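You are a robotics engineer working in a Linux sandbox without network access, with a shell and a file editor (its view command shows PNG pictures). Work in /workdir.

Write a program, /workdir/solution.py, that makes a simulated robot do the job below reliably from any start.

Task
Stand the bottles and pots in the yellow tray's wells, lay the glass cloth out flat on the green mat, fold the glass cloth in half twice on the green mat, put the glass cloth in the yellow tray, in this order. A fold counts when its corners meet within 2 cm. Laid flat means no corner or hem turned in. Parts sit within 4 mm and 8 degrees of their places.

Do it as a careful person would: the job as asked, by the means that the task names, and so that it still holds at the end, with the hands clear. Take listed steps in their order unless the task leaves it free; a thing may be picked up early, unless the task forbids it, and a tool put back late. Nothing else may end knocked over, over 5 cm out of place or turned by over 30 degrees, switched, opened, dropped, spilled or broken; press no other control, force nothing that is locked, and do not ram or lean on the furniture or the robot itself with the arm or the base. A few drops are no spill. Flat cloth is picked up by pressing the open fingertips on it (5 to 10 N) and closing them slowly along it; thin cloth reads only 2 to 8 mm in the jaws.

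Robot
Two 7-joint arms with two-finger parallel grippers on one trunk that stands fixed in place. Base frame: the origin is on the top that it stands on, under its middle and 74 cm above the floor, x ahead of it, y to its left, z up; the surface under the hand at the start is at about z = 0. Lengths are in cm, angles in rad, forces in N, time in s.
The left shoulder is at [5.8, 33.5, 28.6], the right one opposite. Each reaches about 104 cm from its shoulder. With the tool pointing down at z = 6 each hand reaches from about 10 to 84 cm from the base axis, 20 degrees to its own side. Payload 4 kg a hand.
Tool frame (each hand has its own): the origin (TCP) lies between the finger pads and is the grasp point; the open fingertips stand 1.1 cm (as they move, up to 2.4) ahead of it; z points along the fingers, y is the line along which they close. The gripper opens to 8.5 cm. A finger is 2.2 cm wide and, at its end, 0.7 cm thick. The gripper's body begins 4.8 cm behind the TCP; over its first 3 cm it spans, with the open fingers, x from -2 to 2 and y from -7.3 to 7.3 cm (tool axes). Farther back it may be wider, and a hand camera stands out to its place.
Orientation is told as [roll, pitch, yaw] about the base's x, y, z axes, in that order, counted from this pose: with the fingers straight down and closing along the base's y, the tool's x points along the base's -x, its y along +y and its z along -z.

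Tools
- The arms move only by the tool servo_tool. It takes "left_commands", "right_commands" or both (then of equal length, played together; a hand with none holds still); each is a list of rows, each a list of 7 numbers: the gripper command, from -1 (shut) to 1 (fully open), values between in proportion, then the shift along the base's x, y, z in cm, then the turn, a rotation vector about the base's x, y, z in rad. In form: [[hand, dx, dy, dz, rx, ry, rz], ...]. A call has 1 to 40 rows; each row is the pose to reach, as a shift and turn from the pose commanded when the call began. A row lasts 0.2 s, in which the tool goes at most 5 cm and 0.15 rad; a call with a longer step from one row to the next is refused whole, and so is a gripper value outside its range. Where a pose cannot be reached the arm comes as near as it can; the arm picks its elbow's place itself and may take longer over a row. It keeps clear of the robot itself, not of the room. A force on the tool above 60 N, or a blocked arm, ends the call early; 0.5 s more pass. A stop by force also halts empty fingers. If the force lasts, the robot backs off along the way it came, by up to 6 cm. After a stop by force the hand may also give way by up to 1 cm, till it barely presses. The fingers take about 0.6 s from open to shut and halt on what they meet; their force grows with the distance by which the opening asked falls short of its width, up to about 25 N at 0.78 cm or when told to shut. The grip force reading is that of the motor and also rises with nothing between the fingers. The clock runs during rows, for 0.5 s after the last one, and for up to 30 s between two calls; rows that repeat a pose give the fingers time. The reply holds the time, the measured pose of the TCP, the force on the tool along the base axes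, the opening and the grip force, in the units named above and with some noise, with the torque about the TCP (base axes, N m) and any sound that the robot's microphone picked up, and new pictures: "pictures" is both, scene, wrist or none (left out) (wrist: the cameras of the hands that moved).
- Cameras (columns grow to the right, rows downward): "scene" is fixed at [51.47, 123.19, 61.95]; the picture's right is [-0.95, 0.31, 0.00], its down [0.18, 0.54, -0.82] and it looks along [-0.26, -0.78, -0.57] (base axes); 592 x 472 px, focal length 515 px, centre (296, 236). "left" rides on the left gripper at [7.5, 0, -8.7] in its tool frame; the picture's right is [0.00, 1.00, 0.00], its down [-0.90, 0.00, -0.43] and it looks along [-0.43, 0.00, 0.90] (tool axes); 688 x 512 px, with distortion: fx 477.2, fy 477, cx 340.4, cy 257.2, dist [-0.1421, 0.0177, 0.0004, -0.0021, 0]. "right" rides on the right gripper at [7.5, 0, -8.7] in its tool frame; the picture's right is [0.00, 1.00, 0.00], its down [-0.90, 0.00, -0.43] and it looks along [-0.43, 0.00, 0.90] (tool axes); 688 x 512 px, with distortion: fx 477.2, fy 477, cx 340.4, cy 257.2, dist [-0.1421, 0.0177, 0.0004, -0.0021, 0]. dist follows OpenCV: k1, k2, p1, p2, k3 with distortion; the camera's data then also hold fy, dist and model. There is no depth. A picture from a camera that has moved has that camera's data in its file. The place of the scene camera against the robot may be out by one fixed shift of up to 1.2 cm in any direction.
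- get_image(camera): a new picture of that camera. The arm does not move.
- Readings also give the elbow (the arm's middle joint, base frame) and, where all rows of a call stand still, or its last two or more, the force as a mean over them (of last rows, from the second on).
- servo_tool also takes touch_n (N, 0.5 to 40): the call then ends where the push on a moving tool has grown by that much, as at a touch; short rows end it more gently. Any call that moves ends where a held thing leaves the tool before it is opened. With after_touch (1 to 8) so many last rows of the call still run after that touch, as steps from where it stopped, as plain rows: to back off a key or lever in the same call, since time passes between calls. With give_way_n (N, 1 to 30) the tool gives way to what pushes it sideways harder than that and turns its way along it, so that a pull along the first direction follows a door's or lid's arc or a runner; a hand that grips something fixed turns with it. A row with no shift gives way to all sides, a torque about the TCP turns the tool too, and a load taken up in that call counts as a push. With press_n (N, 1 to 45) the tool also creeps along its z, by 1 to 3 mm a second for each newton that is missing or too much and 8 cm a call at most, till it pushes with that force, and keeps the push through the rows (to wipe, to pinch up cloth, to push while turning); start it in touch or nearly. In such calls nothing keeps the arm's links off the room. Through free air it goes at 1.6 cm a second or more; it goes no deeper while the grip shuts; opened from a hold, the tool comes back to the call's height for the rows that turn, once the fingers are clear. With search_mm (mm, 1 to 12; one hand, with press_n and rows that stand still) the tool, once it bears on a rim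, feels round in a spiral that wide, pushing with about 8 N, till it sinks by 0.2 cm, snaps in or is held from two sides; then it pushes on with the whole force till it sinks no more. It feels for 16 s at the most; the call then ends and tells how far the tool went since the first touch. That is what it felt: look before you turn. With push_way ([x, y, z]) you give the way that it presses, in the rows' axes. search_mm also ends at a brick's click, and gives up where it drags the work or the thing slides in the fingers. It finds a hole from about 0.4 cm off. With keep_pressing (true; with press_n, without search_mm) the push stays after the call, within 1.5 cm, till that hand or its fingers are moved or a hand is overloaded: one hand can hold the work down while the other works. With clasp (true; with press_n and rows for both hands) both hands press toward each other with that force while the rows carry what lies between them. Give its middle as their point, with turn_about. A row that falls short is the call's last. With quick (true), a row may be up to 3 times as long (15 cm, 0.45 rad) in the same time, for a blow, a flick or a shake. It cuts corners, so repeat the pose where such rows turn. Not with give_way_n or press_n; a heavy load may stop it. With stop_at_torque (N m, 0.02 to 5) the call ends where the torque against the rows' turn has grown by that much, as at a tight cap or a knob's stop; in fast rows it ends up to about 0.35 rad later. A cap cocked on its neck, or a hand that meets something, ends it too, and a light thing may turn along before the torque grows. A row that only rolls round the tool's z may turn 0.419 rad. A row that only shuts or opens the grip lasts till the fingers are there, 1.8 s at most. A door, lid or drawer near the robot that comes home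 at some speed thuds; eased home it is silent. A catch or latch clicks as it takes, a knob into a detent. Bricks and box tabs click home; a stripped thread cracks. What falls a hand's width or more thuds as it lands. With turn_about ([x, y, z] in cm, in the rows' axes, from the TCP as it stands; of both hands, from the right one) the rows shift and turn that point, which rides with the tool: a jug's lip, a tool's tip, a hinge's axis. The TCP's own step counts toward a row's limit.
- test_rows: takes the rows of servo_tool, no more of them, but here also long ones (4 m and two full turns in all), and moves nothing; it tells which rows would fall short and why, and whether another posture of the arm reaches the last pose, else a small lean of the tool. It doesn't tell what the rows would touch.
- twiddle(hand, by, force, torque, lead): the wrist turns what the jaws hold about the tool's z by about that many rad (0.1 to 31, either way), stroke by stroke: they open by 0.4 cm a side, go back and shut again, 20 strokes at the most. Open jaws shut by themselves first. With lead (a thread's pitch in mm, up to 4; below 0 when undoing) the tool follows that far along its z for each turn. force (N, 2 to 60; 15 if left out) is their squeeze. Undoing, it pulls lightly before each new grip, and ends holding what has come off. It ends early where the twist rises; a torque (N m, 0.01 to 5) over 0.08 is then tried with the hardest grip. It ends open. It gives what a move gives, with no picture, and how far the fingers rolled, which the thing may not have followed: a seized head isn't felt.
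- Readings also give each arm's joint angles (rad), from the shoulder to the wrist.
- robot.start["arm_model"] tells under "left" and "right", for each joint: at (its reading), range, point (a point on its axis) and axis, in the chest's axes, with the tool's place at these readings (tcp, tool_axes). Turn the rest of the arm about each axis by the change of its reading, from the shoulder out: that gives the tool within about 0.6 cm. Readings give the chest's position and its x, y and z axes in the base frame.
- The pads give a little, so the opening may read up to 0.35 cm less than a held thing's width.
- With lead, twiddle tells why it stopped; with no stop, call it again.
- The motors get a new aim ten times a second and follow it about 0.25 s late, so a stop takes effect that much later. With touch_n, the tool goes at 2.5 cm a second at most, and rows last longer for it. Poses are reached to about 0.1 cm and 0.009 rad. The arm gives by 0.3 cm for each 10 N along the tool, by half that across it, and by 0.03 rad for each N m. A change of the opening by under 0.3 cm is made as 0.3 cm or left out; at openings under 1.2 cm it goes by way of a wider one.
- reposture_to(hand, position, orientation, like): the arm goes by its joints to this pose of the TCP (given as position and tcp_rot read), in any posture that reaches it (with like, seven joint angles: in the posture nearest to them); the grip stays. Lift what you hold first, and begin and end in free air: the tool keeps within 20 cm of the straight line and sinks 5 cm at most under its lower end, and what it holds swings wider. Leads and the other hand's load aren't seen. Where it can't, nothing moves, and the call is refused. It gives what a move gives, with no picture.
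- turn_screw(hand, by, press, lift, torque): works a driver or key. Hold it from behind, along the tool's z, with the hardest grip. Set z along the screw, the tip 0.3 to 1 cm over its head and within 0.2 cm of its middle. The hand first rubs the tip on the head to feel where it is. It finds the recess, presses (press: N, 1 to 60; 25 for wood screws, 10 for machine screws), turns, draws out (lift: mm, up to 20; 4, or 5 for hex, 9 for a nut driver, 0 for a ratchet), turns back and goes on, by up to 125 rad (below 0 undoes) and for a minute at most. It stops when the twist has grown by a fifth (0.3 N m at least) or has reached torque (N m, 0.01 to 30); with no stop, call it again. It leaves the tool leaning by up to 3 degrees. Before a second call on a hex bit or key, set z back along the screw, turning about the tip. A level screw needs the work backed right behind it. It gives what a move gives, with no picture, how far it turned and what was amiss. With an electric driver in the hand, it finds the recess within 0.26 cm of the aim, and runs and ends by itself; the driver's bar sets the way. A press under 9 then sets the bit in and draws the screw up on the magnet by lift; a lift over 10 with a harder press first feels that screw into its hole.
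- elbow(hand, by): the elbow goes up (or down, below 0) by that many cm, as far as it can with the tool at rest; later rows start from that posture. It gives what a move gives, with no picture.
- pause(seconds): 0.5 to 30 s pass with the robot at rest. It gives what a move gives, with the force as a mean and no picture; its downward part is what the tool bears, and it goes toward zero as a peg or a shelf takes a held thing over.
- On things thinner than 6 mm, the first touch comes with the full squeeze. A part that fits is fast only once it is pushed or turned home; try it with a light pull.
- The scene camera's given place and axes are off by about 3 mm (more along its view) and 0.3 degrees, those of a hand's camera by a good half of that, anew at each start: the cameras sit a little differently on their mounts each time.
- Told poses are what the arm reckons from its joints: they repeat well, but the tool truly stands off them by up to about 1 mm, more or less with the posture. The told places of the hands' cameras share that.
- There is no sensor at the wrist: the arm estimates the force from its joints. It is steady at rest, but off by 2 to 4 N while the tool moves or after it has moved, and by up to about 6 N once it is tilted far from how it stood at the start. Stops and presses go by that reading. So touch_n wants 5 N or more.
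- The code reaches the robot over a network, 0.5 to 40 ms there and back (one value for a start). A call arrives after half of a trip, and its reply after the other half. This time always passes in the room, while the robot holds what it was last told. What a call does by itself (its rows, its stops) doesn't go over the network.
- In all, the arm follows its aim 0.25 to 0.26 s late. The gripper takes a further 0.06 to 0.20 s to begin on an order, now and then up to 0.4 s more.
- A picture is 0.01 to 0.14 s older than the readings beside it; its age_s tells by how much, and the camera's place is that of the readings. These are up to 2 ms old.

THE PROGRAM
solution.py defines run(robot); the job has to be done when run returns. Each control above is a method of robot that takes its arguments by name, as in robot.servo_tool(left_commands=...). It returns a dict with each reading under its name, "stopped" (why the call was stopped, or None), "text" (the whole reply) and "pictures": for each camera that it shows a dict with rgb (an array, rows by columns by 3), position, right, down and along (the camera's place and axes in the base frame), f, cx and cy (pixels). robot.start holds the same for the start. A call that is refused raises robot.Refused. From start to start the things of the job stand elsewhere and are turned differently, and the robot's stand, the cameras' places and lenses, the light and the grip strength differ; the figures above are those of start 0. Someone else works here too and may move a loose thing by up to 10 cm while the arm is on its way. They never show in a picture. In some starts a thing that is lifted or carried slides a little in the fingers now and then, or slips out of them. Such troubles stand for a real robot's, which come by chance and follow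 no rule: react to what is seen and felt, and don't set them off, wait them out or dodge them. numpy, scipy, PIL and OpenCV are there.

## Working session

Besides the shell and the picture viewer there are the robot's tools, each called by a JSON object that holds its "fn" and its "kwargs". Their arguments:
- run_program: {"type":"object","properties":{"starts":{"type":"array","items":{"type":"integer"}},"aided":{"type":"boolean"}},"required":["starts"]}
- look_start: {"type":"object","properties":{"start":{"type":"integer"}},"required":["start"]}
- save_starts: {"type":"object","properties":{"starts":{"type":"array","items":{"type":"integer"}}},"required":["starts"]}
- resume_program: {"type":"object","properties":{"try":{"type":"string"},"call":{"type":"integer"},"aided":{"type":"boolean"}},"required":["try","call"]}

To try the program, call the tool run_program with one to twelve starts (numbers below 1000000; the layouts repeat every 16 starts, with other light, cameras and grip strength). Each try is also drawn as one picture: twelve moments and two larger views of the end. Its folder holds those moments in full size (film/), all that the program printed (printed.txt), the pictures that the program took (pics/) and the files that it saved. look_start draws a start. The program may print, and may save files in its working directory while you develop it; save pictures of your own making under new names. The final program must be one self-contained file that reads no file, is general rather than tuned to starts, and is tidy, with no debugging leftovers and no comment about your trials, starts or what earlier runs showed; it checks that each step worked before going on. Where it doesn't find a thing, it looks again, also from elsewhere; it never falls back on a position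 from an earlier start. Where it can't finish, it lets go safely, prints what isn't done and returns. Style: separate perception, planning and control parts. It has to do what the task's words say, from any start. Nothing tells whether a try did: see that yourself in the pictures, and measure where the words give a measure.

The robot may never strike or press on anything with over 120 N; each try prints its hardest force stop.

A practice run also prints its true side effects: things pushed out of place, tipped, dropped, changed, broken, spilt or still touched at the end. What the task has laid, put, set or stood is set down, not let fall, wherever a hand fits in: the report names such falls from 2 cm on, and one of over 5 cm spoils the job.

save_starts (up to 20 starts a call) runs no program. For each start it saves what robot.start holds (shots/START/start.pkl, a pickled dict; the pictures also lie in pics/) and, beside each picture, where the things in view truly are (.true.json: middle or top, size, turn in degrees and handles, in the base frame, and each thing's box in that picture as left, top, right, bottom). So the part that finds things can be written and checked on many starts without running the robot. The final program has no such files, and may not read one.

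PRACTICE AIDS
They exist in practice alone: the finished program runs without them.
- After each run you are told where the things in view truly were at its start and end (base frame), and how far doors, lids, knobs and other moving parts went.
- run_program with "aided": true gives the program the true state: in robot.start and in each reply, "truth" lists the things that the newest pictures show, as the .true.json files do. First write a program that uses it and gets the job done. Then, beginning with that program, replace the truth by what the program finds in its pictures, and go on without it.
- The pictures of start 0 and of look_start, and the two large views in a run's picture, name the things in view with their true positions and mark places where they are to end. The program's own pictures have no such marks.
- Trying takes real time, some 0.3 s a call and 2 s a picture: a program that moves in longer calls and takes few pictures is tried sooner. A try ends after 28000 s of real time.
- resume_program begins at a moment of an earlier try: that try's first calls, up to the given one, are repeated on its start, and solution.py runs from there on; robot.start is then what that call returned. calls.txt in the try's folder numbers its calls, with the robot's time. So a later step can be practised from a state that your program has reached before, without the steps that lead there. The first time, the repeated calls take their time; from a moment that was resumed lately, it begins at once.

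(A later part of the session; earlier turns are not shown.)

```bash
cd /workdir; cat src/70_job_containers.py src/40_planning.py
```

```text
# ======================================================================================
# The job: looking round
# ======================================================================================

class Scout:
    """Finds the things on the bench with the left hand's camera, and keeps the room up to date."""

    def __init__(self, rig):
        self.rig, self.room = rig, rig.room
        self.packed = set()

    def overview(self, xy, height=52.0, slant=0.4, yaw=np.pi):
        """A picture of the bench round xy."""
        arm = self.rig.arms['left']
        poses = [camera_over(np.asarray(xy, float), height - lower, yaw + aside, slant + steeper)
                 for lower in (0, 6, 12) for steeper in (0, -0.15, 0.15, -0.3) for aside in (0, 0.5, -0.5)]
        for pose in poses:
            joints = arm.posture(pose)
            if joints is not None and self.room.clearance(arm.balls(joints, OPEN)) > 4:
                self.rig.travel('left', pose)
                return self.rig.look('left')
        raise Trouble(f'no view of {np.round(xy)}')

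    def park(self, hand):
        """Takes a hand out to its own side; the other one goes first if it bars the way."""
        rig, other, poses = self.rig, HANDS[hand == HANDS[0]], self.room.parking
        if norm(rig.aim[hand][0] - poses[hand][0]) > 1:
            rig.rise(hand)
            rig.rise(other)
            if not rig.way_is_clear(hand, poses[hand]) and rig.way_is_clear(other, poses[other]):
                rig.travel(other, poses[other])
            rig.travel(hand, poses[hand])

    def find_the_mat(self):
        base = self.rig.arms['left'].base
        for offset in ((20, 5), (20, 25), (20, -15), (30, 5)):
            view = self.overview(base + offset, 58, 0.3)
            self.room.mat = find_mat(view)
            if self.room.mat is not None:
                self.room.bench_edge = find_bench_edge(view, self.room.mat)
                self.room.board_votes += board_votes(view, self.room.mat)
                return
        raise Trouble('the green mat is not to be seen')

    def search_spots(self, first):
        """Places to look at: the one nearest to the likely place, then all along the bench."""
        spots = [(-5, 32), (-10, -34), (-2, 0), (-13, 38), (-14, -26), (5, 42), (3, -45), (-20, -42), (-20, 28)]
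        return sorted(self.room.mat.to_base(spots), key=lambda spot: norm(spot - first))

    def survey(self, xy):
        """Takes over what an overview shows; gives the names of the things found."""
        view, room, found = self.overview(xy), self.room, set()
        room.board_votes += board_votes(view, room.mat)
        if len(self.packed) < len(CONTAINERS):
            room.cloth = find_cloth(view, room.cloth_ground, xy) or room.cloth
        tray = find_tray(view)
        if tray is not None:
            room.tray = tray
            found.add('tray')
        for kind in CONTAINERS:
            xy = None if kind in self.packed else find_standing(view, kind, room.on_bench, room.cloth)
            if xy is not None:
                room.standing[kind] = at(xy, room.surface(xy))
                found.add(kind.name)
            elif kind in self.packed:
                room.standing[kind] = room.well_foot(kind)
        return found

    def find_the_tray(self):
        guess = self.room.tray.origin if self.room.tray else self.room.mat.to_base((-5, 32))
        if not any('tray' in self.survey(spot) for spot in self.search_spots(guess)):
            raise Trouble('the yellow tray is not to be seen')

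    def check_wells(self):
        """Looks down into the tray, and takes over which containers stand in their wells."""
        self.find_the_tray()
        tray = self.room.tray
        view = self.overview(tray.to_base((CONTAINERS[0].well_at[0], 0)), 36, 0.2)
        caps = {kind: find_cap(view, kind, self.room.well_foot(kind)[:2], TRAY_FLOOR) for kind in CONTAINERS}
        self.packed = {kind for kind, xy in caps.items() if xy is not None and norm(xy - self.room.well_foot(kind)[:2]) < 0.7}

    def find_container(self, kind):
        guess = self.room.standing.pop(kind, at(self.room.mat.to_base((-10, -34))))[:2]
        if not any(kind.name in self.survey(spot) for spot in self.search_spots(guess)):
            raise Trouble(f'the {kind.name} is not to be seen')

    def bare_spots(self, near):
        return [at(spot, self.room.surface(spot)) for spot in find_bare_spots(self.overview(near), near, self.room.on_bench)]

    def look_round(self):
        self.park('right')
        self.find_the_mat()
        self.calibrate()
        self.find_the_mat()
        return True

    def calibrate(self):
        """Finds how the left camera sits on its mount, from three views of the wells."""
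        self.find_the_tray()
        tray = self.room.tray
        middle = tray.to_base((CONTAINERS[0].well_at[0], 0))
        views = [self.overview(middle - [3, 0], 58, 0.28)]
        for yaw in (tray.yaw + np.pi, tray.yaw):
            self.rig.travel('left', (at(middle + 2.5 * direction(yaw), 13.0), hand_axes(yaw)))
            views.append(self.rig.look('left'))
        result = mount_error_from(views, tray)
        if result is None:
            raise Trouble('the wells did not show clearly')
        self.rig.mount_error['left'] = self.rig.mount_error['left'] + result[0]
        self.room.tray = result[1]


# ======================================================================================
# The job: bottles and pots
# ======================================================================================

class Packer:
    """Stands the containers in their wells."""

    def __init__(self, scout):
        self.scout, self.rig, self.room = scout, scout.rig, scout.room
        self.attempts = dict.fromkeys(CONTAINERS, 0)
        self.tray_in_doubt = False
        self.taken = None   # from the grip until it is let go: the hand, the container, and the poses of its way

    def holds(self, hand, kind):
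        return abs(self.rig.opening(hand) - kind.grip_width + 0.15) < 0.5

    def check_hold(self, hand, kind):
        if not self.holds(hand, kind):
            raise Trouble(f'the {kind.name} is not in the hand')

    def take(self, hand, kind, hold, opening):
        rig, foot = self.rig, self.room.standing[kind]
        rig.travel(hand, backed(holding_pose(kind, foot, hold), 11.0), opening)
        for back in (kind.height - kind.grip_height + 2.6 + kind.radius * abs(np.sin(hold.lean)), 0.0):
            xy = find_cap(rig.look(hand, foot + kind.height * UP), kind, foot[:2], foot[2])
            if xy is None:
                raise Trouble(f'the {kind.name} is no longer where it stood')
            foot = self.room.standing[kind] = at(xy, foot[2])
            pose = backed(holding_pose(kind, foot, hold), back)
            rig.move({hand: [backed(pose, (pose[0] - rig.aim[hand][0]) @ pose[1][:, 2])]})
            rig.move({hand: [pose]}, speed=10, **({} if back else {'touch_n': 10}))
        rig.fingers([hand], [kind.grip_width + 0.6, kind.grip_width - 1.2, kind.grip_width - 1.2])
        self.taken = hand, kind, [pose]
        self.check_hold(hand, kind)

    def carry(self, hand, kind, take, goal, put):
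        way = plan_carry(self.room, hand, kind, self.room.standing[kind], take, goal, put)
        if way is None:
            raise Trouble(f'no way to carry the {kind.name}')
        self.taken[2].extend(way)
        self.rig.move({hand: way[:1]}, speed=10)
        self.rig.move({hand: way[1:]}, speed=15)
        self.check_hold(hand, kind)

    def let_go(self, hand, kind, foot):
        self.rig.fingers([hand], [kind.grip_width + 1.2] * 2)
        self.room.standing[kind], self.taken = foot, None
        self.rig.move({hand: [backed(self.rig.aim[hand], kind.height - kind.grip_height + 6)]}, speed=12)

    def set_down(self, hand, kind, pose):
        self.rig.try_move({hand: [raised(pose, -0.1)]}, speed=4, touch_n=5)
        self.let_go(hand, kind, at(pose[0], self.room.surface(pose[0])))

    def insert(self, kind, put):
        """Looks at the well and lowers the held container into it; feels for it if it meets the rim."""
        rig, self.tray_in_doubt = self.rig, True
        expected = self.room.well_foot(kind)[:2]
        xy = find_well(rig.look('left'), kind, expected)
        if xy is None:
            raise Trouble(f'the well of the {kind.name} is no longer where it was')
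        well, depth = at(xy, TRAY_FLOOR), TRAY_TOP - TRAY_FLOOR
        seated = holding_pose(kind, well, put)
        rig.move({'left': [(at(seated[0], rig.aim['left'][0][2]), seated[1]), raised(seated, depth + 1.5)]}, speed=10)
        rig.try_move({'left': [raised(seated, -0.1)]}, speed=2.5, touch_n=6)
        on_rim = rig.pose('left')[0][2] > seated[0][2] + 0.6 * depth
        if on_rim:
            rig.fingers(['left'], [rig.asked['left']] * 3, press_n=8, search_mm=4, push_way=[0, 0, -1])
        self.check_hold('left', kind)
        if rig.pose('left')[0][2] > seated[0][2] + 0.6 * depth:
            raise Trouble(f'the {kind.name} did not find its well')
        self.let_go('left', kind, well)
        self.tray_in_doubt = on_rim or norm(xy - expected) > 0.4

    def put_back(self, hand, kind, way):
        """Takes a held container back the way it came, and stands it down."""
        rig = self.rig
        position, axes = rig.aim[hand]
        back = [raised(pose, 1.5) for pose in way[np.argmin([norm(pose[0] - position) for pose in way])::-1]]
        if rig.try_move({hand: [(at(position, back[0][0][2]), axes)] + back}, speed=12):
            self.set_down(hand, kind, way[0])
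        else:
            self.set_down(hand, kind, (at(rig.aim[hand][0], way[0][0][2]), rig.aim[hand][1]))

    def recover(self):
        """Leaves both hands empty and lifted."""
        taken, self.taken = self.taken, None
        if taken and self.holds(*taken[:2]):
            self.put_back(*taken)
        elif taken:
            self.rig.fingers(taken[:1], [taken[1].grip_width + 1.2] * 2)
        for hand in HANDS:
            if self.rig.aim[hand][0][2] < 12:
                self.rig.try_move({hand: [backed(self.rig.aim[hand], 6)]}, speed=10)
            self.rig.rise(hand)

    def bring_out(self, kind):
        """Moves a container out of a tight place, with whichever hand gets at it."""
        foot = self.room.standing[kind]
        spots = self.scout.bare_spots(self.room.mat.to_base((5, -18 if foot[1] < self.room.mat.origin[1] else 12)))
        spots = [spot for spot in spots if 24 < norm(spot[:2] - self.rig.arms['left'].base) < 60]
        for hand in HANDS[::-1]:
            for spot in [spot for spot in spots if norm(spot[:2] - self.rig.arms[hand].base) < 68][:2]:
                plan = plan_holds(self.room, hand, kind, foot, spot)
                if plan is not None:
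                    take, put, opening = plan
                    if hand == 'right':
                        self.scout.park('left')
                    self.take(hand, kind, take, opening)
                    self.carry(hand, kind, take, spot, put)
                    self.set_down(hand, kind, holding_pose(kind, spot, put))
                    return self.scout.park('right')
        raise Trouble(f'no room to take the {kind.name}')

    def advance(self):
        """Works on the next container that is not in its well. Tells whether all are seen to be in."""
        if len(self.scout.packed) == len(CONTAINERS):
            self.scout.check_wells()
            return len(self.scout.packed) == len(CONTAINERS)
        kind = min((kind for kind in CONTAINERS if kind not in self.scout.packed), key=self.attempts.get)
        self.attempts[kind] += 1
        self.pack(kind)
        return False

    def pack(self, kind):
        """Stands a container in its well, or first brings it out of a place where that cannot be done."""
        room = self.room
        if self.tray_in_doubt:
            self.scout.find_the_tray()
        self.scout.find_container(kind)
        plan = plan_holds(room, 'left', kind, room.standing[kind], room.well_foot(kind))
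        if plan is None:
            return self.bring_out(kind)
        take, put, opening = plan
        self.take('left', kind, take, opening)
        self.carry('left', kind, take, room.well_foot(kind), put)
        del room.standing[kind]
        self.insert(kind, put)
        self.scout.packed.add(kind)


# ======================================================================================
# Planning: the arms, the room, and ways through it
# ======================================================================================

SAFE_HEIGHT = 20.0


def fill_box(low, high, radius):
    """Balls (rows of x, y, z, radius) that fill a box."""
    ticks = [np.linspace(a + radius, b - radius, max(1, int(np.ceil((b - a) / radius)) - 1)) for a, b in zip(low, high)]
    centres = np.stack(np.meshgrid(*ticks), -1).reshape(-1, 3)
    return np.c_[centres, np.full(len(centres), radius)]


def fill_rod(a, b, radius):
    centres = np.linspace(a, b, int(norm(np.subtract(b, a)) / 2.5) + 2)
    return np.c_[centres, np.full(len(centres), radius)]


def placed(balls, pose):
    return np.c_[pose[0] + balls[:, :3] @ pose[1].T, balls[:, 3]]


def gap_between(some, others):
    return (cdist(some[:, :3], others[:, :3]) - some[:, 3:] - others[:, 3]).min()


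def finger_balls(opening):
    """The fingers and their links, in the tool frame."""
    inner, tip = opening / 2, fingertip_reach(opening)
    one = np.vstack([fill_box((-1.15, inner - 0.05, tip - 4.0), (1.15, inner + 0.85, tip + 0.05), 0.45),
                     fill_box((-1.0, inner + 0.2, tip - 4.0), (1.0, inner + 1.6, tip - 1.6), 0.7),
                     fill_box((-1.9, inner - 0.2, tip - 6.4), (1.9, inner + 2.8, tip - 3.9), 0.9)])
    return np.vstack([one, one * [1, -1, 1, 1]])


HAND_BODY = np.vstack([fill_box((-2, -7.3, -9.0), (2, 7.3, -4.8), 1.5),
                       fill_box((3, -2.4, -12.5), (10.2, 2.4, -7.0), 1.5),
                       fill_box((3, -4.8, -20.0), (10.2, 4.8, -14.5), 2.0),
                       fill_box((-7, -2.5, -12.5), (-3, 2.5, -8.0), 1.5),
                       fill_rod((0, 0, -11.5), (0, 0, -31.0), 4.7)])


def hand_balls(pose, opening):
    return placed(np.vstack([finger_balls(opening), HAND_BODY]), pose)


class Arm:
    """The kinematics of one arm."""

    def __init__(self, start, hand):
        model = start['arm_model'][hand]
        chest, origin = np.array(start['chest axes'], float).T, np.array(start['chest position'], float)
        self.low, self.high = np.array(model['range']).T + [[0.03], [-0.03]]
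        self.points = np.array(model['point']) @ chest.T + origin
        self.pivots = np.array([unit(a) for a in model['axis']]) @ chest.T
        self.tool = (chest @ model['tcp'] + origin, nearest_rotation(chest @ np.array(model['tool_axes']).T))
        self.tool, self.points, self.pivots = self.forward(-np.array(model['at']))
        self.base = self.points[0, :2]

    def forward(self, joints):
        """The tool's pose, and a point on each joint's axis with that axis."""
        axes, shift = np.eye(3), np.zeros(3)
        points, pivots = np.zeros((7, 3)), np.zeros((7, 3))
        for i, step in enumerate(Rotation.from_rotvec(self.pivots * np.asarray(joints)[:, None]).as_matrix()):
            points[i], pivots[i] = axes @ self.points[i] + shift, axes @ self.pivots[i]
            axes = axes @ step
            shift = points[i] - axes @ self.points[i]
        return (axes @ self.tool[0] + shift, axes @ self.tool[1]), points, pivots

    def follow(self, pose, joints):
        """The joints with which the arm, moving as little as it can, comes to the pose, or None."""
        joints = np.array(joints, float)
        for _ in range(15):
            (position, axes), points, pivots = self.forward(joints)
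            error = np.r_[(pose[0] - position) / 30, turn_between(axes, pose[1])]
            if norm(error) < 2e-3:
                return joints if np.all((self.low < joints) & (joints < self.high)) else None
            jacobian = np.vstack([np.cross(pivots, position - points).T / 30, pivots.T])
            step = jacobian.T @ np.linalg.solve(jacobian @ jacobian.T + 1e-3 * np.eye(6), error)
            joints = joints + step * min(1, 0.4 / np.abs(step).max())
        return None

    def posture(self, pose):
        """The joints that reach the pose with the elbow at its highest, or None."""
        upper, lower = norm(self.points[3] - self.points[1]), norm(self.points[5] - self.points[3])
        span = pose[0] - pose[1][:, 2] * norm(self.tool[0] - self.points[5]) - at(self.base, self.points[1, 2])
        bend = (span @ span - upper ** 2 - lower ** 2) / (2 * upper * lower)
        if not np.cos(self.high[3]) < bend < 0.97:
            return None
        elbow = np.arccos(bend)
        shoulder = np.arctan2(norm(span[:2]), span[2]) - np.arctan2(lower * np.sin(elbow), upper + lower * bend)
        joints = np.array([heading(span) * np.sign(self.pivots[0, 2]), shoulder, 0, elbow, 0, 0, 0])
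        (_, axes), _, pivots = self.forward(joints)
        wrist = nearest_rotation(np.column_stack([np.cross(pivots[5], pivots[4]), pivots[5], pivots[4]]))
        a, b, c = Rotation.from_matrix(wrist.T @ pose[1] @ axes.T @ wrist).as_euler('ZYZ')
        if abs(a) > np.pi / 2:
            a, b, c = wrap(a + np.pi), -b, wrap(c + np.pi)
        joints[4:] = a, b, c * np.sign(pivots[6] @ pivots[4])
        if np.any(joints < self.low) or np.any(joints > self.high):
            return None
        return self.follow(pose, joints)

    def column_balls(self):
        return fill_rod(at(self.base, 1.0), at(self.base, self.points[1, 2]), 4.9)

    def link_balls(self, joints):
        points = self.forward(joints)[1]
        return np.vstack([fill_rod(points[1], points[3], 5.6), fill_rod(points[3], points[5], 5.2)])

    def balls(self, joints, opening):
        return np.vstack([self.link_balls(joints), hand_balls(self.forward(joints)[0], opening)])


class Room:
    """What is known of the bench and the things on it, as room to keep clear of."""

    def __init__(self, arms):
        self.arms = arms
        self.mat = None
        self.bench_edge = None
        self.board_votes = np.zeros(len(BOARD_PLACES))
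        self.tray = None
        self.cloth = None
        self.standing = {}   # container: (x, y, z) of its foot
        self.parking = {hand: (at(arms[hand].base + out, 30), hand_axes(np.pi)) for hand, out in zip(HANDS, ([34, 22], [32, -12]))}
        self.parked = {hand: arms[hand].posture(pose) for hand, pose in self.parking.items()}

    def surface(self, xy):
        return MAT_TOP if np.abs(self.mat.to_local(xy)).max() < MAT_SIDE / 2 else 0.0

    def well_foot(self, kind):
        return at(self.tray.to_base(kind.well_at), TRAY_FLOOR)

    def fixed_distance(self, p):
        """Distance from the camera pole between the arms, and from the wall and the instruction
        board behind the mat."""
        pole = segment_distance(p, (0, 0, 8), (-13, 0, 75)) - 2.2
        foot = np.maximum(segment_distance(p[..., :2], (-0.5, 0), (-10, 0)) - 5.8, p[..., 2] - 11)
        if self.mat is None:
            return np.minimum(pole, foot)
        local, z = self.mat.to_local(p), p[..., 2]
        ahead, aside = np.moveaxis(BOARD_PLACES[np.argmax(self.board_votes)].to_local(local), -1, 0)
        board = np.maximum.reduce([(ahead - 0.5) * np.sin(BOARD_SLOPE) + z * np.cos(BOARD_SLOPE),
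                                   np.abs(aside) - BOARD_WIDTH / 2 - 1, z - BOARD_HEIGHT])
        return np.minimum.reduce([pole, foot, board, local[..., 0] + WALL_BEHIND_MAT])

    def on_bench(self, xy):
        free = self.fixed_distance(np.concatenate([xy, np.zeros_like(xy[..., :1])], -1)) > 0
        if self.tray is not None:
            free &= box_distance(self.tray.to_local(xy), TRAY_SIZE / 2) > 0
        return free & (xy[..., 0] < self.bench_edge)

    def cloth_ground(self, xy):
        ahead, aside = np.moveaxis(self.mat.to_local(xy), -1, 0)
        return (xy[..., 0] < self.bench_edge - 0.3) & (ahead > -MAT_SIDE / 2) & (aside < 52) & (norm(xy) > 7)

    def clearance(self, balls, skip=None):
        p, gaps = balls[:, :3], []
        if self.tray is not None:
            local = self.tray.to_local(p)
            gaps.append(np.maximum(box_distance(np.c_[local, p[:, 2]], np.r_[TRAY_SIZE / 2, TRAY_TOP - 0.6]),
                                   -box_distance(local - RECESS_AT, RECESS_SIDE / 2)))
        for kind, foot in self.standing.items():
            if kind is not skip:
                off = norm(p[:, :2] - foot[:2])
                for radius, top in ((kind.radius, kind.shoulder + 0.4), (kind.cap_radius, kind.height)):
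                    gaps.append(box_distance(np.c_[off, p[:, 2] - foot[2]], (radius, top)))
        return float((np.minimum.reduce(gaps + [self.fixed_distance(p)]) - balls[:, 3]).min())

    def hand_clearance(self, pose, opening, skip=None):
        """The gap between a hand and the room, the arms' columns included."""
        balls = hand_balls(pose, opening)
        columns = [(segment_distance(balls[:, :3], at(arm.base), at(arm.base, arm.points[1, 2])) - balls[:, 3]).min() - 6.0
                   for arm in self.arms.values()]
        return min(self.clearance(balls, skip), *columns)

    def swing_is_clear(self, hand, start, end, other_arm):
        """Whether the straight way between two postures keeps well off everything."""
        for joints in np.linspace(start, end, 3 + int(np.abs(end - start).max() / 0.15))[1:-1]:
            balls = self.arms[hand].balls(joints, OPEN)
            if self.clearance(balls) < 1.5 or (balls[:, 2] - balls[:, 3]).min() < 9 or gap_between(balls, other_arm) < 0:
                return False
        return True

    def postures_along(self, hand, poses, joints):
        """The joints at each pose in turn, or None where the arm cannot follow with its links clear."""
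        arm, postures = self.arms[hand], []
        for pose in poses:
            joints = None if joints is None else arm.follow(pose, joints)
            if joints is None or abs(joints[2]) > 1.0 or self.clearance(arm.link_balls(joints)) < 2:
                return None
            postures.append(joints)
        return postures

    def can_follow(self, hand, poses):
        return self.postures_along(hand, poses, self.arms[hand].posture(poses[0])) is not None

    def arms_apart(self, postures, opening):
        return gap_between(*(self.arms[hand].balls(postures[hand], opening) for hand in HANDS))


def between(start, end, step=3.0, step_turn=0.25):
    """Poses along the straight way from one pose to another, the first left out."""
    count = max(1, int(np.ceil(max(norm(end[0] - start[0]) / step, norm(turn_between(start[1], end[1])) / step_turn))))
    return [blend(start, end, share) for share in np.arange(1, count + 1) / count]


def through(poses):
    """Poses close together along the straight ways through the given ones."""
    return poses[:1] + [pose for leg in zip(poses, poses[1:]) for pose in between(*leg, 5.0)]


def raised(pose, by):
    return pose[0] + by * UP, pose[1]


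def shifted(pose, by):
    return pose[0] + at(by), pose[1]


def backed(pose, by):
    return pose[0] - by * pose[1][:, 2], pose[1]


def at_safe_height(pose):
    return raised(pose, max(0.0, SAFE_HEIGHT - pose[0][2]))


def wrist_twist(arm, xy, yaw):
    """A hand's yaw, counted from the middle of the wrist's range at that place."""
    return wrap(yaw - heading(xy - arm.base) - np.pi)


# ======================================================================================
# Planning: bottles and pots
# ======================================================================================

Hold = namedtuple('Hold', 'yaw lean')


def holding_pose(kind, foot, hold):
    """The tool's pose when it holds a container that stands at foot."""
    axes = hand_axes(hold.yaw, hold.lean)
    ahead = fingertip_reach(kind.grip_width) - 1.25 + 0.9 * abs(np.sin(hold.lean))
    return foot + kind.grip_height * UP - ahead * axes[:, 2], axes


def best_hold(room, hand, kind, foot, lean, opening, enough):
    """The roomiest hold with that lean on a container at foot, with its cost, or None."""
    arm, found = room.arms[hand], []
    for yaw in room.tray.yaw + np.arange(24) * np.pi / 12:
        twist, pose = abs(wrist_twist(arm, foot[:2], yaw)), holding_pose(kind, foot, Hold(yaw, lean))
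        if twist < 2.5 and arm.posture(pose) is not None:
            gap = min(room.hand_clearance(backed(pose, by), opening, kind) for by in (0, 2, 5, 11))
            if gap > 0.13 * enough:
                found.append((2 * max(0, enough - gap) + 0.3 * twist, Hold(yaw, lean)))
    for cost, hold in sorted(found):
        pose = holding_pose(kind, foot, hold)
        over = backed(pose, 11)
        if room.can_follow(hand, between(at_safe_height(over), over) + between(over, raised(pose, -0.5))):
            return cost, hold
    return None


def plan_holds(room, hand, kind, foot, goal):
    """How to take a container, and how to hold it at its goal: (take, put, opening) or None."""
    plans = []
    for lean in (0.0, -0.25, 0.25, -0.45, 0.45, -0.6, -0.8):
        put = best_hold(room, hand, kind, goal, lean, kind.grip_width + 1.2, 0.8)
        for spare in (3.0, 1.6):
            opening = min(OPEN, kind.grip_width + spare)
            take = put and best_hold(room, hand, kind, foot, lean, opening, 2.0)
            if take and plan_carry(room, hand, kind, foot, take[1], goal, put[1]):
                plans.append((take[0] + put[0] + 4 * abs(lean) + 0.3 * (3 - spare), take[1], put[1], opening))
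                if take[0] < 0.8:
                    break
        if plans and min(plans)[0] < 1.3 + 4 * abs(lean):
            break
    return min(plans)[1:] if plans else None


def plan_carry(room, hand, kind, start, take, goal, put):
    """Poses that take an upright container round the arm's column, no higher than the things on the
    way ask for. They end where the camera sees the goal beside the container."""
    arm, end = room.arms[hand], goal + at(direction(put.yaw) * (kind.radius + 1.0), 4.5)
    (near, far), angles = [norm(p[:2] - arm.base) for p in (start, end)], [heading(p[:2] - arm.base) for p in (start, end)]
    twists = wrist_twist(arm, start[:2], take.yaw), wrist_twist(arm, end[:2], put.yaw)
    count = int(max(abs(angles[1] - angles[0]) * 35 + abs(far - near), 14 * abs(twists[1] - twists[0])) / 2.5) + 3
    for bulge in (0, 6, 12, 20):
        spots, holds, heights = [], [], []
        for s in np.linspace(0, 1, count):
            angle = angles[0] + s * (angles[1] - angles[0])
            spots.append(arm.base + direction(angle) * (near + s * (far - near) + bulge * np.sin(np.pi * s) ** 0.7))
            holds.append(Hold(angle + np.pi + twists[0] + s * (twists[1] - twists[0]), take.lean))
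            for z in np.arange(1.5, 16):
                foot = at(spots[-1], z)
                load = np.c_[np.linspace(foot, foot + kind.height * UP, 4) + kind.radius * UP, np.full(4, kind.radius)]
                load[0] = (*(foot + 0.6 * kind.radius * UP), 1.2 * kind.radius)
                over_cloth = room.cloth is not None and z < 7.5 and room.cloth.distance(spots[-1]) < 3 + kind.radius
                if not over_cloth and room.clearance(load, kind) > 0.4 and \
                        room.hand_clearance(holding_pose(kind, foot, holds[-1]), kind.grip_width, kind) > 1.0:
                    break
            heights.append(z)
        heights = [max(h - 1.5 * max(0, abs(i - k) - 1) for k, h in enumerate(heights)) for i in range(count)]
        heights[-1] = max(heights[-1], end[2])
        poses = [holding_pose(kind, at(xy, z), hold) for xy, z, hold in zip(spots, heights, holds)]
        if room.can_follow(hand, poses):
            return poses
    return None
```

```bash
cd /workdir; head -c 7000 runs/068_start32/log.txt; cat dev/harness.py | head -120
```

```text
[  6 14/11] find_mat () -> F([23.54 43.06] 0.005) 
[  8 18/16] find_tray () -> F([28.51 77.63] 0.004) 
[ 19 35/41] mount_error_from (F([28.51 77.63] 0.004)) -> ([-0.1   0.15  0.11 -0.   -0.    0.  ], F([28.45 77.6 ] 0.005)) 
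[ 23 44/49] find_mat () -> F([23.48 42.94] 0.004) 
[ 26 50/56] find_tray () -> None 
[ 26 50/62] plan_holds (left, resin bottle, [ 4.21 13.38  0.  ], [17.69 69.64  0.4 ]) -> ((2.88, -0.45), (4.46, -0.45), 7.20) 
[ 32 61/73] take TROUBLE the resin bottle is no longer where it stood
[ 32 61/73] TROUBLE the resin bottle is no longer where it stood; looking again
[ 38 72/84] find_tray () -> None 
[ 38 72/88] plan_holds (left, hardener bottle, [ 0.77 56.76  0.  ], [17.66 74.54  0.4 ]) -> ((3.41, -0.25), (4.46, -0.25), 5.60) 
[ 47 88/104] take (left, hardener bottle, (3.41, -0.25), 5.60) -> None (2.6, array([ 0.89, 56.86,  4.84]), [([0.7, 56.8, 3.3], 0)])
[ 54 98/118] insert (hardener bottle, (4.46, -0.25)) -> None (3.84, array([18.36, 76.97, 13.85]), [([17.8, 74.7, 3.7], 0)])
[ 59 106/127] find_tray () -> None 
[ 59 106/130] plan_holds (left, pigment pot, [11.55 15.68  0.  ], [17.64 79.04  0.4 ]) -> ((1.84, -0.25), (4.46, -0.25), 6.40) 
[ 68 119/144] take (left, pigment pot, (1.84, -0.25), 6.40) -> None (3.35, array([11.62, 15.52,  4.87]), [([11.5, 15.8, 2.1], 0)])
[ 74 135/169]   . servo_tool stopped in row 8 (left hand): the force on the tool changed by as much as was asked; the comman  [17.81, 79.41, 5.53] [38.01, -44.95, 30.0]
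[ 76 137/171] insert (pigment pot, (4.46, -0.25)) -> None (4.6, array([18.14, 80.94, 11.86]), [([17.8, 79.2, 2.5], 0)])
[ 80 143/179] find_tray () -> None 
[ 80 143/181] plan_holds (left, gel coat pot, [ 5.41 73.16  0.  ], [17.61 84.84  0.4 ]) -> ((4.72, 0.00), (4.46, 0.00), 8.20) 
[ 90 158/197] take (left, gel coat pot, (4.72, 0.00), 8.20) -> None (5.12, array([ 5.5 , 73.11,  4.67]), [([5.5, 73.2, 2.4], 0)])
[ 95 165/208]   . servo_tool stopped in row 8 (left hand): the force on the tool changed by as much as was asked; the comman  [17.82, 84.95, 5.1] [38.01, -44.95, 30.0]
[ 97 167/210] insert (gel coat pot, (4.46, 0.00)) -> None (6.4, array([17.85, 84.97, 11.96]), [([17.9, 85.0, 2.8], 0)])
[102 176/221] find_tray () -> None 
[102 176/226] plan_holds (left, resin bottle, [-4.69 13.79  0.  ], [17.69 69.64  0.4 ]) -> None 
[104 183/235] plan_holds (right, resin bottle, [-4.69 13.79  0.  ], [31.56 27.96  0.3 ]) -> ((0.53, 0.25), (4.19, 0.25), 7.20) 
[116 206/264] take (right, resin bottle, (0.53, 0.25), 7.20) -> None (8.48, array([39.96, 55.01, 29.99]), [([-4.6, 13.9, 4.1], 0)])
[118 211/273]   . servo_tool None right hand out of reach, approached as far as the arm can: row 16 (row 16: the arm would meet the other arm; short by 1.1 cm and 0.087 rad) [39.96, 55.01, 29.98] [9.87, 21.84, 20.95]
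[118 211/273] bring_out TROUBLE a hand did not get there (out of reach)
[118 211/273] TROUBLE a hand did not get there (out of reach); looking again
[122 220/284] put_back (right, resin bottle, (([-4.35 14.04  5.49], arr), ([-4.35 14.04 14.99], arr), ([-2.69 15.29 16.49], arr), ([-0.96 16.48 17.99], arr), ([ 0.84 17.61 19.49], arr), ([ 2.72 18.66 20.99], arr))) -> None (8.48, array([39.96, 55.01, 29.99]), [([-4.6, 13.9, 4.1], 0)])
[127 227/293] find_tray () -> None 
[127 227/297] plan_holds (left, resin bottle, [-4.67 13.63  0.  ], [17.69 69.64  0.4 ]) -> None 
[129 234/305] plan_holds (right, resin bottle, [-4.67 13.63  0.  ], [31.56 27.96  0.3 ]) -> ((0.53, 0.25), (4.19, 0.25), 7.20) 
[139 248/320] take (right, resin bottle, (0.53, 0.25), 7.20) -> None (8.48, array([40.  , 55.07, 29.97]), [([-4.5, 13.7, 4.1], 0)])
[141 253/329]   . servo_tool None right hand out of reach, approached as far as the arm can: row 16 (row 16: the arm would meet the other arm; short by 1.0 cm and 0.07 rad) [40.01, 55.07, 29.98] [9.93, 21.79, 20.98]
[141 253/329] bring_out TROUBLE a hand did not get there (out of reach)
[141 253/329] TROUBLE a hand did not get there (out of reach); looking again
[145 262/341] put_back (right, resin bottle, (([-4.35 13.85  5.49], arr), ([-4.35 13.85 14.99], arr), ([-2.7  15.11 16.49], arr), ([-0.98 16.31 17.99], arr), ([ 0.82 17.45 19.49], arr), ([ 2.69 18.52 20.99], arr))) -> None (8.48, array([40.  , 55.07, 29.98]), [([-4.6, 13.7, 4.1], 0)])
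[150 269/350] find_tray () -> None 
[150 269/352] plan_holds (left, resin bottle, [-4.6 13.4  0. ], [17.69 69.64  0.4 ]) -> None 
[152 274/359] plan_holds (right, resin bottle, [-4.6 13.4  0. ], [31.56 27.96  0.3 ]) -> ((3.67, -0.25), (2.88, -0.25), 7.20) 
[163 295/380] take (right, resin bottle, (3.67, -0.25), 7.20) -> None (8.48, array([39.97, 54.98, 30.01]), [([-4.7, 13.8, 4.1], 0)])
[165 298/386]   . servo_tool None right hand out of reach, approached as far as the arm can: row 6 (row 6: the arm would meet the other arm; short by 2.3 cm and 0.052 rad) [39.97, 54.98, 30.01] [3.14, 20.12, 21.03]
[165 298/386] bring_out TROUBLE a hand did not get there (out of reach)
[165 298/386] TROUBLE a hand did not get there (out of reach); looking again
[169 305/395] put_back (right, resin bottle, (([-4.45 13.97  5.49], arr), ([-4.45 13.97 14.99], arr), ([-3.05 15.32 16.49], arr), ([-1.57 16.62 17.99], arr), ([-0.02 17.88 19.49], arr), ([ 1.62 19.09 20.99], arr))) -> None (8.48, array([39.97, 54.97, 30.01]), [([-4.7, 13.8, 4.1], 0)])
[174 313/405] find_tray () -> None 
[174 313/408] plan_holds (left, resin bottle, [-4.71 13.61  0.  ], [17.69 69.64  0.4 ]) -> None 
[176 320/415] plan_holds (right, resin bottle, [-4.71 13.61  0.  ], [31.56 27.96  0.3 ]) -> ((0.53, 0.25), (4.19, 0.25), 7.20) 
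[188 340/434] take (right, resin bottle, (0.53, 0.25), 7.20) -> None (8.48, array([40.  , 55.  , 30.01]), [([-4.5, 13.6, 4.1], 0)])
[190 346/443]   . servo_tool None right hand out of reach, approached as far as the arm can: row 16 (row 16: the arm would meet the other arm; short by 0.9 cm and 0.07 rad) [40.0, 54.99, 30.01] [10.05, 21.67, 21.0]
[190 346/443] bring_out TROUBLE a hand did not get there (out of reach)
[190 346/443] TROUBLE a hand did not get there (out of reach); looking again
[192 353/455]   . servo_tool stopped in row 3 (right hand): the force on the tool changed by as much as was asked; the comma  [40.0, 55.0, 30.01] [-4.39, 13.87, 5.53]
[194 356/457] put_back (right, resin bottle, (([-4.39 13.82  5.49], arr), ([-4.39 13.82 14.99], arr), ([-2.74 15.08 16.49], arr), ([-1.02 16.28 17.99], arr), ([ 0.78 17.43 19.49], arr), ([ 2.65 18.5  20.99], arr))) -> None (8.48, array([40.  , 55.  , 30.01]), [([-4.6, 13.8, 4.1], 0)])
[199 363/466] find_tray () -> None 
[199 363/470] plan_holds (left, resin bottle, [-4.6  13.55  0.  ], [17.69 69.64  0.4 ]) -> None 
[201 370/478] plan_holds (right, resin bottle, [-4.6  13.55  0.  ], [31.56 27.96  0.3 ]) -> ((0.79, 0.25), (4.19, 0.25), 7.20) 
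[211 386/491] take (right, resin bottle, (0.79, 0.25), 7.20) -> None (8.48, array([40.05, 55.01, 29.97]), [([-4.4, 13.6, 4.1], 0)])
[213 392/497]   . servo_tool None right hand out of reach, approached as far as the arm can: row
# ---------------------------------------------------------------- development harness
import builtins as _bi, time as _time, traceback as _tb, pickle as _pk
np.set_printoptions(precision=2, suppress=True, linewidth=200)
_LOG = open('log.txt', 'a'); _T0 = _time.time(); _S = {'t': 0, 'n': 0, 'truth': {}, 'k': 0}
def log(*a):
    _bi.print('[%3d %.0f/%.0f]' % (_S['n'], _S['t'], _time.time() - _T0), *a, file=_LOG, flush=True)
_ARM = {'left': {'at': [-0.42132, 0.4482, 0.39008, 1.32279, -0.16773, 1.40237, -2.33717], 'range': [[-3.05433, 3.05433], [-2.19911, 2.19911], [-3.05433, 3.05433], [0.03491, 2.53073], [-3.05433, 3.05433], [-2.04204, 2.04204], [-3.05433, 3.05433]], 'point': [[6.0, 33.0, -12.83], [5.78, 33.49, 0.0], [13.84, 37.8, 18.96], [22.6, 41.08, 37.82], [37.29, 55.44, 34.23], [44.55, 62.95, 32.46], [44.56, 62.94, 15.71]], 'axis': [[0.0, 0.0, -1.0], [-0.409, 0.9125, 0.0], [0.3954, 0.1772, 0.9012], [-0.6909, 0.7039, 0.1648], [0.6837, 0.7103, -0.1672], [-0.7204, 0.6935, 0.0002], [0.0001, 0.0004, -1.0]], 'slides': [False, False, False, False, False, False, False], 'tcp': [44.56, 62.95, 1.51], 'tool_axes': [[-1.0, 0.0001, -0.0001], [0.0001, 1.0, 0.0004], [0.0001, 0.0004, -1.0]]}, 'right': {'at': [0.8861, 0.40108, 0.05637, 1.23325, -0.02129, 1.50639, 2.30872], 'range': [[-3.05433, 3.05433], [-2.19911, 2.19911], [-3.05433, 3.05433], [0.03491, 2.53073], [-3.05433, 3.05433], [-2.04204, 2.04204], [-3.05433, 3.05433]], 'point': [[6.0, -33.0, -12.83], [6.42, -33.34, 0.0], [12.11, -27.38, 19.37], [16.83, -20.59, 38.73], [30.35, -4.77, 37.4], [37.45, 3.06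, 36.73], [37.47, 3.08, 19.99]], 'axis': [[0.0, 0.0, 1.0], [-0.7746, 0.6325, 0.0], [-0.2469, -0.3024, -0.9206], [-0.7405, 0.6717, -0.022], [-0.6715, -0.7383, 0.063], [-0.7398, 0.6728, -0.0008], [-0.0016, -0.0005, 1.0]], 'slides': [False, False, False, False, False, False, False], 'tcp': [37.49, 3.09, 5.78], 'tool_axes': [[-1.0, 0.0002, -0.0016], [0.0002, 1.0, 0.0005], [0.0016, 0.0005, -1.0]]}}
class Spy:
    def __init__(self, robot):
        self.r = robot; self.start = robot.start; self.Refused = robot.Refused
        self.note(robot.start)
        _S['key'] = round(truth('hardener bottle').get('centre', [0, 0])[1] * 10)
        self.resumed = robot.start.get('time', 0) > 1
        if 'arm_model' not in self.start: self.start = dict(self.start, arm_model=_ARM)
    def note(self, r):
        _S['t'] = r.get('time', _S['t'])
        if 'left_joint angles' in r: _S['joints'] = r['left_joint angles'], r['right_joint angles']
        if isinstance(r.get('truth'), list):
            for t in r['truth']:
                _S['truth'][t['name'] + ('_top' if 'top' in t else '')] = t
    def __getattr__(self, name):
        def call(**kw):
            try:
                r = getattr(self.r, name)(**kw)
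            except self.r.Refused as e:
                log('REFUSED', name, e, kw if name != 'servo_tool' else '', _S.get('joints')); raise
            if name != 'test_rows': _S['n'] += 1
            self.note(r)
            extra = [l for l in r['text'].split('\n') if any(w in l for w in ('reach', 'sound', 'heard', 'left the', 'search', 'felt', 'slid', 'slip', 'leant'))]
            if min(r.get('left_elbow', [0])[0], r.get('right_elbow', [0])[0]) < -9: log('ELBOW', name, r['left_elbow'], r['right_elbow'], r['left_position'])
            if r.get('stopped') or extra:
                log('  .', name, str(r.get('stopped'))[:95], ' | '.join(extra)[:200], r.get('left_position'), r.get('right_position'))
            return r
        return call
def truth(name):
    return _S['truth'].get(name, {})
def _short(v):
    if isinstance(v, Container): return v.name
    if isinstance(v, Frame): return 'F(%s %.3f)' % (v.origin, v.yaw)
    if isinstance(v, View): return 'view'
    if callable(v): return 'f'
    if isinstance(v, Cloth): return 'cloth'
    if isinstance(v, np.ndarray): return str(v) if v.size < 9 else 'arr'
    if isinstance(v, (float, np.floating)): return '%.2f' % v
    if isinstance(v, (tuple, list, set)): return '(' + ', '.join(_short(x) for x in list(v)[:6]) + ')'
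    if isinstance(v, dict): return '{' + ', '.join('%s: %s' % (_short(k), _short(x)) for k, x in v.items()) + '}'
    return str(v)[:100]
def trace(owner, name, skip=0, after=None):
    f = owner[name] if isinstance(owner, dict) else getattr(owner, name)
    def g(*a, **k):
        try:
            r = f(*a, **k)
        except Trouble as e:
            log(name, 'TROUBLE', e); raise
        log(name, _short(a[skip:]), '->', _short(r), after(a, r) if after else '')
        return r
    if isinstance(owner, dict): owner[name] = g
    else: setattr(owner, name, g)
_look = Rig.look
def _spy_look(self, hand, target=None):
    v = _look(self, hand, target)
    _S['k'] += 1; v.k = _S['k']
    ok, clear = cv2.imencode('.png', v.clear)
    ok, rgb = cv2.imencode('.png', v.rgb)
    _pk.dump(dict(rgb=rgb, clear=clear, axes=v.axes, eye=v.eye, focal=v.focal, centre=v.centre, dist=v.dist, mat_colour=self.mat_colour[hand], n=_S['n'], hand=hand,
                  truth=dict(_S['truth']), poses={h: self.pose(h) for h in HANDS}, openings={h: self.opening(h) for h in HANDS}, mat=self.room.mat and (self.room.mat.origin, self.room.mat.yaw), edge=self.room.bench_edge), open('v%03d.pkl' % v.k, 'wb'))
    return v
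Rig.look = _spy_look
G = globals()
for n in ('find_mat', 'find_tray', 'mount_error_from'): trace(G, n, 1)
trace(G, 'plan_holds', 1)
for n in ('take', 'insert', 'put_back', 'bring_out'):
    trace(Packer, n, 1, lambda a, r: (a[0].rig.opening('left'), a[0].rig.pose('left')[0], [(truth(k.name).get('centre'), truth(k.name).get('tilt')) for k in a if isinstance(k, Container)]))
def cloth_truth():
    t = truth('glass cloth'); return (t.get('lies_open'), t.get('own_corners'))
trace(Folder, 'look_at_cloth', 1, lambda a, r: ('v%d' % _S['k'], int(r.area), int(sum(t.square for t in r.tips)), _short(tuple(r.as_rectangle(a[0].room.bench_edge))[:2] + tuple(r.as_rectangle(a[0].room.bench_edge))[3:]), cloth_truth()))
trace(Folder, 'look_closely', 3, lambda a, r: 'v%d' % _S['k'])
_plan_lay = plan_lay
def plan_lay(room, pickup, goals):
    t = _time.time(); r = _plan_lay(room, pickup, goals)
    log('PICKUP', pickup.name.replace(' ', '_'), bool(r), [g[0].xy for g in pickup.grips], r and _short(r[1]), 'r%.1f %.1fs' % (pickup.rating, _time.time() - t))
    return r
def snap(rig, hand, tag):
    rig.look(hand)
    log('SNAP', 'v%d' % _S['k'], tag, rig.opening(hand), rig.pose(hand)[0], cloth_truth())
_perform = Folder.perform
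def _spy_perform(self, plan, *a, **k):
    if plan: log('PERFORM', {h: (_short(p.grip.xy), _short(p.hold), _short(p.poses[-1][0]), _short(p.poses[-1][1][:2, 2])) for h, p in plan[0].items()})
    return _perform(self, plan, *a, **k)
Folder.perform = _spy_perform
_pinch = Folder.pinch
def _spy_pinch(self, parts):
    try: return _pinch(self, parts)
    finally:
        log('PINCH', [self.rig.opening(h) for h in parts])
        if SNAPS:
            for h in parts: snap(self.rig, h, 'pinched-' + h[0])
Folder.pinch = _spy_pinch
_unpinch = Folder.unpinch
def _spy_unpinch(self, parts):
    log('LANDED', [self.rig.opening(h) for h in parts])
    if SNAPS:
        for h in parts: snap(self.rig, h, 'landed-' + h[0])
    _unpinch(self, parts)
Folder.unpinch = _spy_unpinch
_persist = persist
def print(*a): log('TROUBLE' if 'done' not in str(a[0]) else 'NOTE', *a)
def persist(step, recover, tries):
    if step.__qualname__.startswith('Folder'): log('BEGUN'); tries = CLOTH_TRIES
    return _persist(step, recover, tries)
CLOTH_TRIES = 40
_run = run
def run(robot):
    try: _run(Spy(robot))
    except Exception: log(_tb.format_exc())
trace(Scout, 'check_wells', 1, lambda a, r: (len(a[0].packed), [(truth(k.name).get('centre'), truth(k.name).get('tilt')) for k in CONTAINERS]))
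def resumed(robot, mat, mount=(0, 0, 0)):
    spy = Spy(robot); scout = Scout(Rig(spy)); room = scout.room
    room.mat = Frame(np.array(mat, float), 0); room.bench_edge = mat[0] + 24; room.tray = Frame(np.array(mat) + [5, 34.5], 0)
```

```bash
cd /workdir; tail -c +7000 runs/068_start32/log.txt | cut -c1-330 | sed -n '1,42p'; grep -n "stopped in row 10" -B4 -A3 runs/068_start43/log.txt | cut -c1-300
```

```text
w 17 (row 17: the arm would meet the other arm; short by 1.4 cm and 0.105 rad) [40.05, 55.01, 29.97] [10.71, 21.96, 20.93]
[213 392/497] bring_out TROUBLE a hand did not get there (out of reach)
[213 392/497] TROUBLE a hand did not get there (out of reach); looking again
[217 401/504] put_back (right, resin bottle, (([-4.29 13.79  5.49], arr), ([-4.29 13.79 14.99], arr), ([-2.64 15.06 16.49], arr), ([-0.92 16.27 17.99], arr), ([ 0.89 17.41 19.49], arr), ([ 2.76 18.48 20.99], arr))) -> None (8.48, array([40.05, 55.01, 29.97]), [([-4.4, 13.6, 4.1], 0)])
[222 408/510] find_tray () -> None 
[222 408/512] plan_holds (left, resin bottle, [-4.43 13.36  0.  ], [17.69 69.64  0.4 ]) -> None 
[224 413/517] plan_holds (right, resin bottle, [-4.43 13.36  0.  ], [31.56 27.96  0.3 ]) -> ((0.79, 0.25), (4.19, 0.25), 7.20) 
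[234 428/526] take (right, resin bottle, (0.79, 0.25), 7.20) -> None (8.48, array([40.02, 55.01, 29.99]), [([-4.3, 13.5, 4.1], 0)])
[235 429/527]   . servo_tool stopped in row 4 (right hand): the held thing left the tool; the commanded pose is now the meas stopped in row 4 (right hand): the held thing left the tool; the commanded pose is now the measured one [40.02, 55.01, 29.99] [-4.1, 13.66, 12.66]
[235 429/527] bring_out TROUBLE a hand did not get there (stopped in row 4 (right hand): the held thing left the tool; the commanded pose is now the measured one)
[235 429/527] TROUBLE a hand did not get there (stopped in row 4 (right hand): the held thing left the tool; the commanded pose is now the measured one); looking again
[241 438/534] find_tray () -> None 
[241 438/536] plan_holds (left, resin bottle, [-4.49 13.32  0.  ], [17.69 69.64  0.4 ]) -> None 
[243 443/542] plan_holds (right, resin bottle, [-4.49 13.32  0.  ], [31.56 27.96  0.3 ]) -> ((0.79, 0.25), (4.19, 0.25), 7.20) 
[253 458/552] take (right, resin bottle, (0.79, 0.25), 7.20) -> None (8.48, array([40.03, 55.02, 29.99]), [([-4.3, 13.4, 4.1], 0)])
[255 463/557]   . servo_tool None right hand out of reach, approached as far as the arm can: row 17 (row 17: the arm would meet the other arm; short by 1.2 cm and 0.087 rad) [40.03, 55.02, 29.99] [10.93, 21.92, 20.97]
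[255 463/557] bring_out TROUBLE a hand did not get there (out of reach)
[255 463/557] TROUBLE a hand did not get there (out of reach); looking again
[257 470/562]   . servo_tool stopped in row 3 (right hand): the force on the tool changed by as much as was asked; the comma  [40.03, 55.02, 29.99] [-4.2, 13.56, 5.95]
[259 472/564] put_back (right, resin bottle, (([-4.2  13.59  5.49], arr), ([-4.2  13.59 14.99], arr), ([-2.56 14.87 16.49], arr), ([-0.85 16.09 17.99], arr), ([ 0.94 17.24 19.49], arr), ([ 2.81 18.32 20.99], arr))) -> None (8.48, array([40.03, 55.02, 29.99]), [([-4.3, 13.5, 4.1], 0)])
[264 480/569] find_tray () -> None 
[264 480/572] plan_holds (left, resin bottle, [-4.33 13.24  0.  ], [17.69 69.64  0.4 ]) -> None 
[266 485/579] plan_holds (right, resin bottle, [-4.33 13.24  0.  ], [31.56 27.96  0.3 ]) -> ((0.79, 0.25), (4.19, 0.25), 7.20) 
[276 499/588] take (right, resin bottle, (0.79, 0.25), 7.20) -> None (8.48, array([40.02, 54.98, 29.97]), [([-4.2, 13.4, 4.1], 0)])
[278 503/592]   . servo_tool stopped in row 11 (right hand): the held thing left the tool; the commanded pose is now the mea heard: thud | stopped in row 11 (right hand): the held thing left the tool; the commanded pose is now the measured one [40.02, 54.98, 29.97] [5.4, 19.51, 20.97]
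[278 503/592] bring_out TROUBLE a hand did not get there (stopped in row 11 (right hand): the held thing left the tool; the commanded pose is now the measured one)
[278 503/592] TROUBLE a hand did not get there (stopped in row 11 (right hand): the held thing left the tool; the commanded pose is now the measured one); looking again
[283 511/598] find_tray () -> None 
[283 511/600] plan_holds (left, resin bottle, [ 3.61 18.39  0.  ], [17.69 69.64  0.4 ]) -> ((2.10, -0.45), (4.46, -0.45), 7.20) 
[285 517/604] REFUSED reposture_to it found no way there; nothing moved {'hand': 'left', 'position': [6.307298113191768, 13.776940643224897, 20.000073286996127], 'orientation': [-8.380353848647104e-06, -0.4500013508663514, 2.0995765328908096], 'like': [1.3419769408616926, 0.21673597229187347, 0.0017952255761162581, 2.12122942144
[285 517/604] take TROUBLE the left arm found no way
[285 517/604] TROUBLE the left arm found no way; looking again
[287 519/608] find_tray () -> None 
[287 519/609] plan_holds (left, resin bottle, [ 3.61 18.43  0.  ], [17.69 69.64  0.4 ]) -> ((2.10, -0.45), (4.46, -0.45), 7.20) 
[289 527/617] REFUSED reposture_to it found no way there; nothing moved {'hand': 'left', 'position': [6.305405843275284, 13.81475878458648, 20.00007341810833], 'orientation': [-8.394007110945623e-06, -0.4500013555967688, 2.0995765358895397], 'like': [1.341766489073953, 0.21598726870193344, 0.0017989139179694132, 2.12227663174005
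[289 527/617] take TROUBLE the left arm found no way
[289 527/617] TROUBLE the left arm found no way; looking again
[291 529/622] find_tray () -> None 
[291 529/623] plan_holds (left, resin bottle, [ 3.64 18.42  0.  ], [17.69 69.64  0.4 ]) -> ((2.10, -0.45), (4.46, -0.45), 7.20) 
[293 536/630] REFUSED reposture_to it found no way there; nothing moved {'hand': 'left', 'position': [6.337138108995589, 13.79795558847865, 20.00007330595311], 'orientation': [-8.38644114153908e-06, -0.4500013587938043, 2.0995765327943556], 'like': [1.3409094063048057, 0.21645929669845743, 0.0017965398371588429, 2.1216160345113,
[293 536/630] take TROUBLE the left arm found no way
[293 536/630] TROUBLE the left arm found no way; looking again
201-[550 1254/2130] PICKUP pair True [array([34.76,  1.61]), array([25.45, 21.27])] F([45.38  6.94] 3.142) r3.3 2.0s
202-[550 1254/2130] PERFORM {'right': ('[34.76  1.61]', '(4.37, 0.25)', '[39.55 -3.04  3.3 ]', '[0.19 0.16]'), 'left': ('[26.11 21.66]', '(0.71, 0.25)', '[44.35 15.21  3.1 ]', '[0. 0.]')}
203-[556 1270/2141] look_closely () -> [-0.31  0.27] v80
204-[557 1270/2142] look_closely () -> [ 0.56 -0.31] v81
205:[560 1276/2153]   . servo_tool stopped in row 10 (left hand): the force on the tool passed its limit at 60 N (the readings are  [27.78, 20.87, 2.98] [33.33, 1.84, 2.78]
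206-[560 1276/2153] PINCH [0.96, 0.91]
207-[563 1290/2191] LANDED [0.19, 0.29]
208-[574 1312/2214] look_at_cloth () -> cloth ('v82', 694, 1, '(F([36.05  5.32] 0.367), [25.37 30.58], 3.20, [3.27 0.01 3.4  0.48])', (0.72, [[19.1, 15.2, 0.1], [32.7, -8.5, 1.1], [42.0, 1.2, 0.1], [43.2, 20.9, 0.5]]))
```

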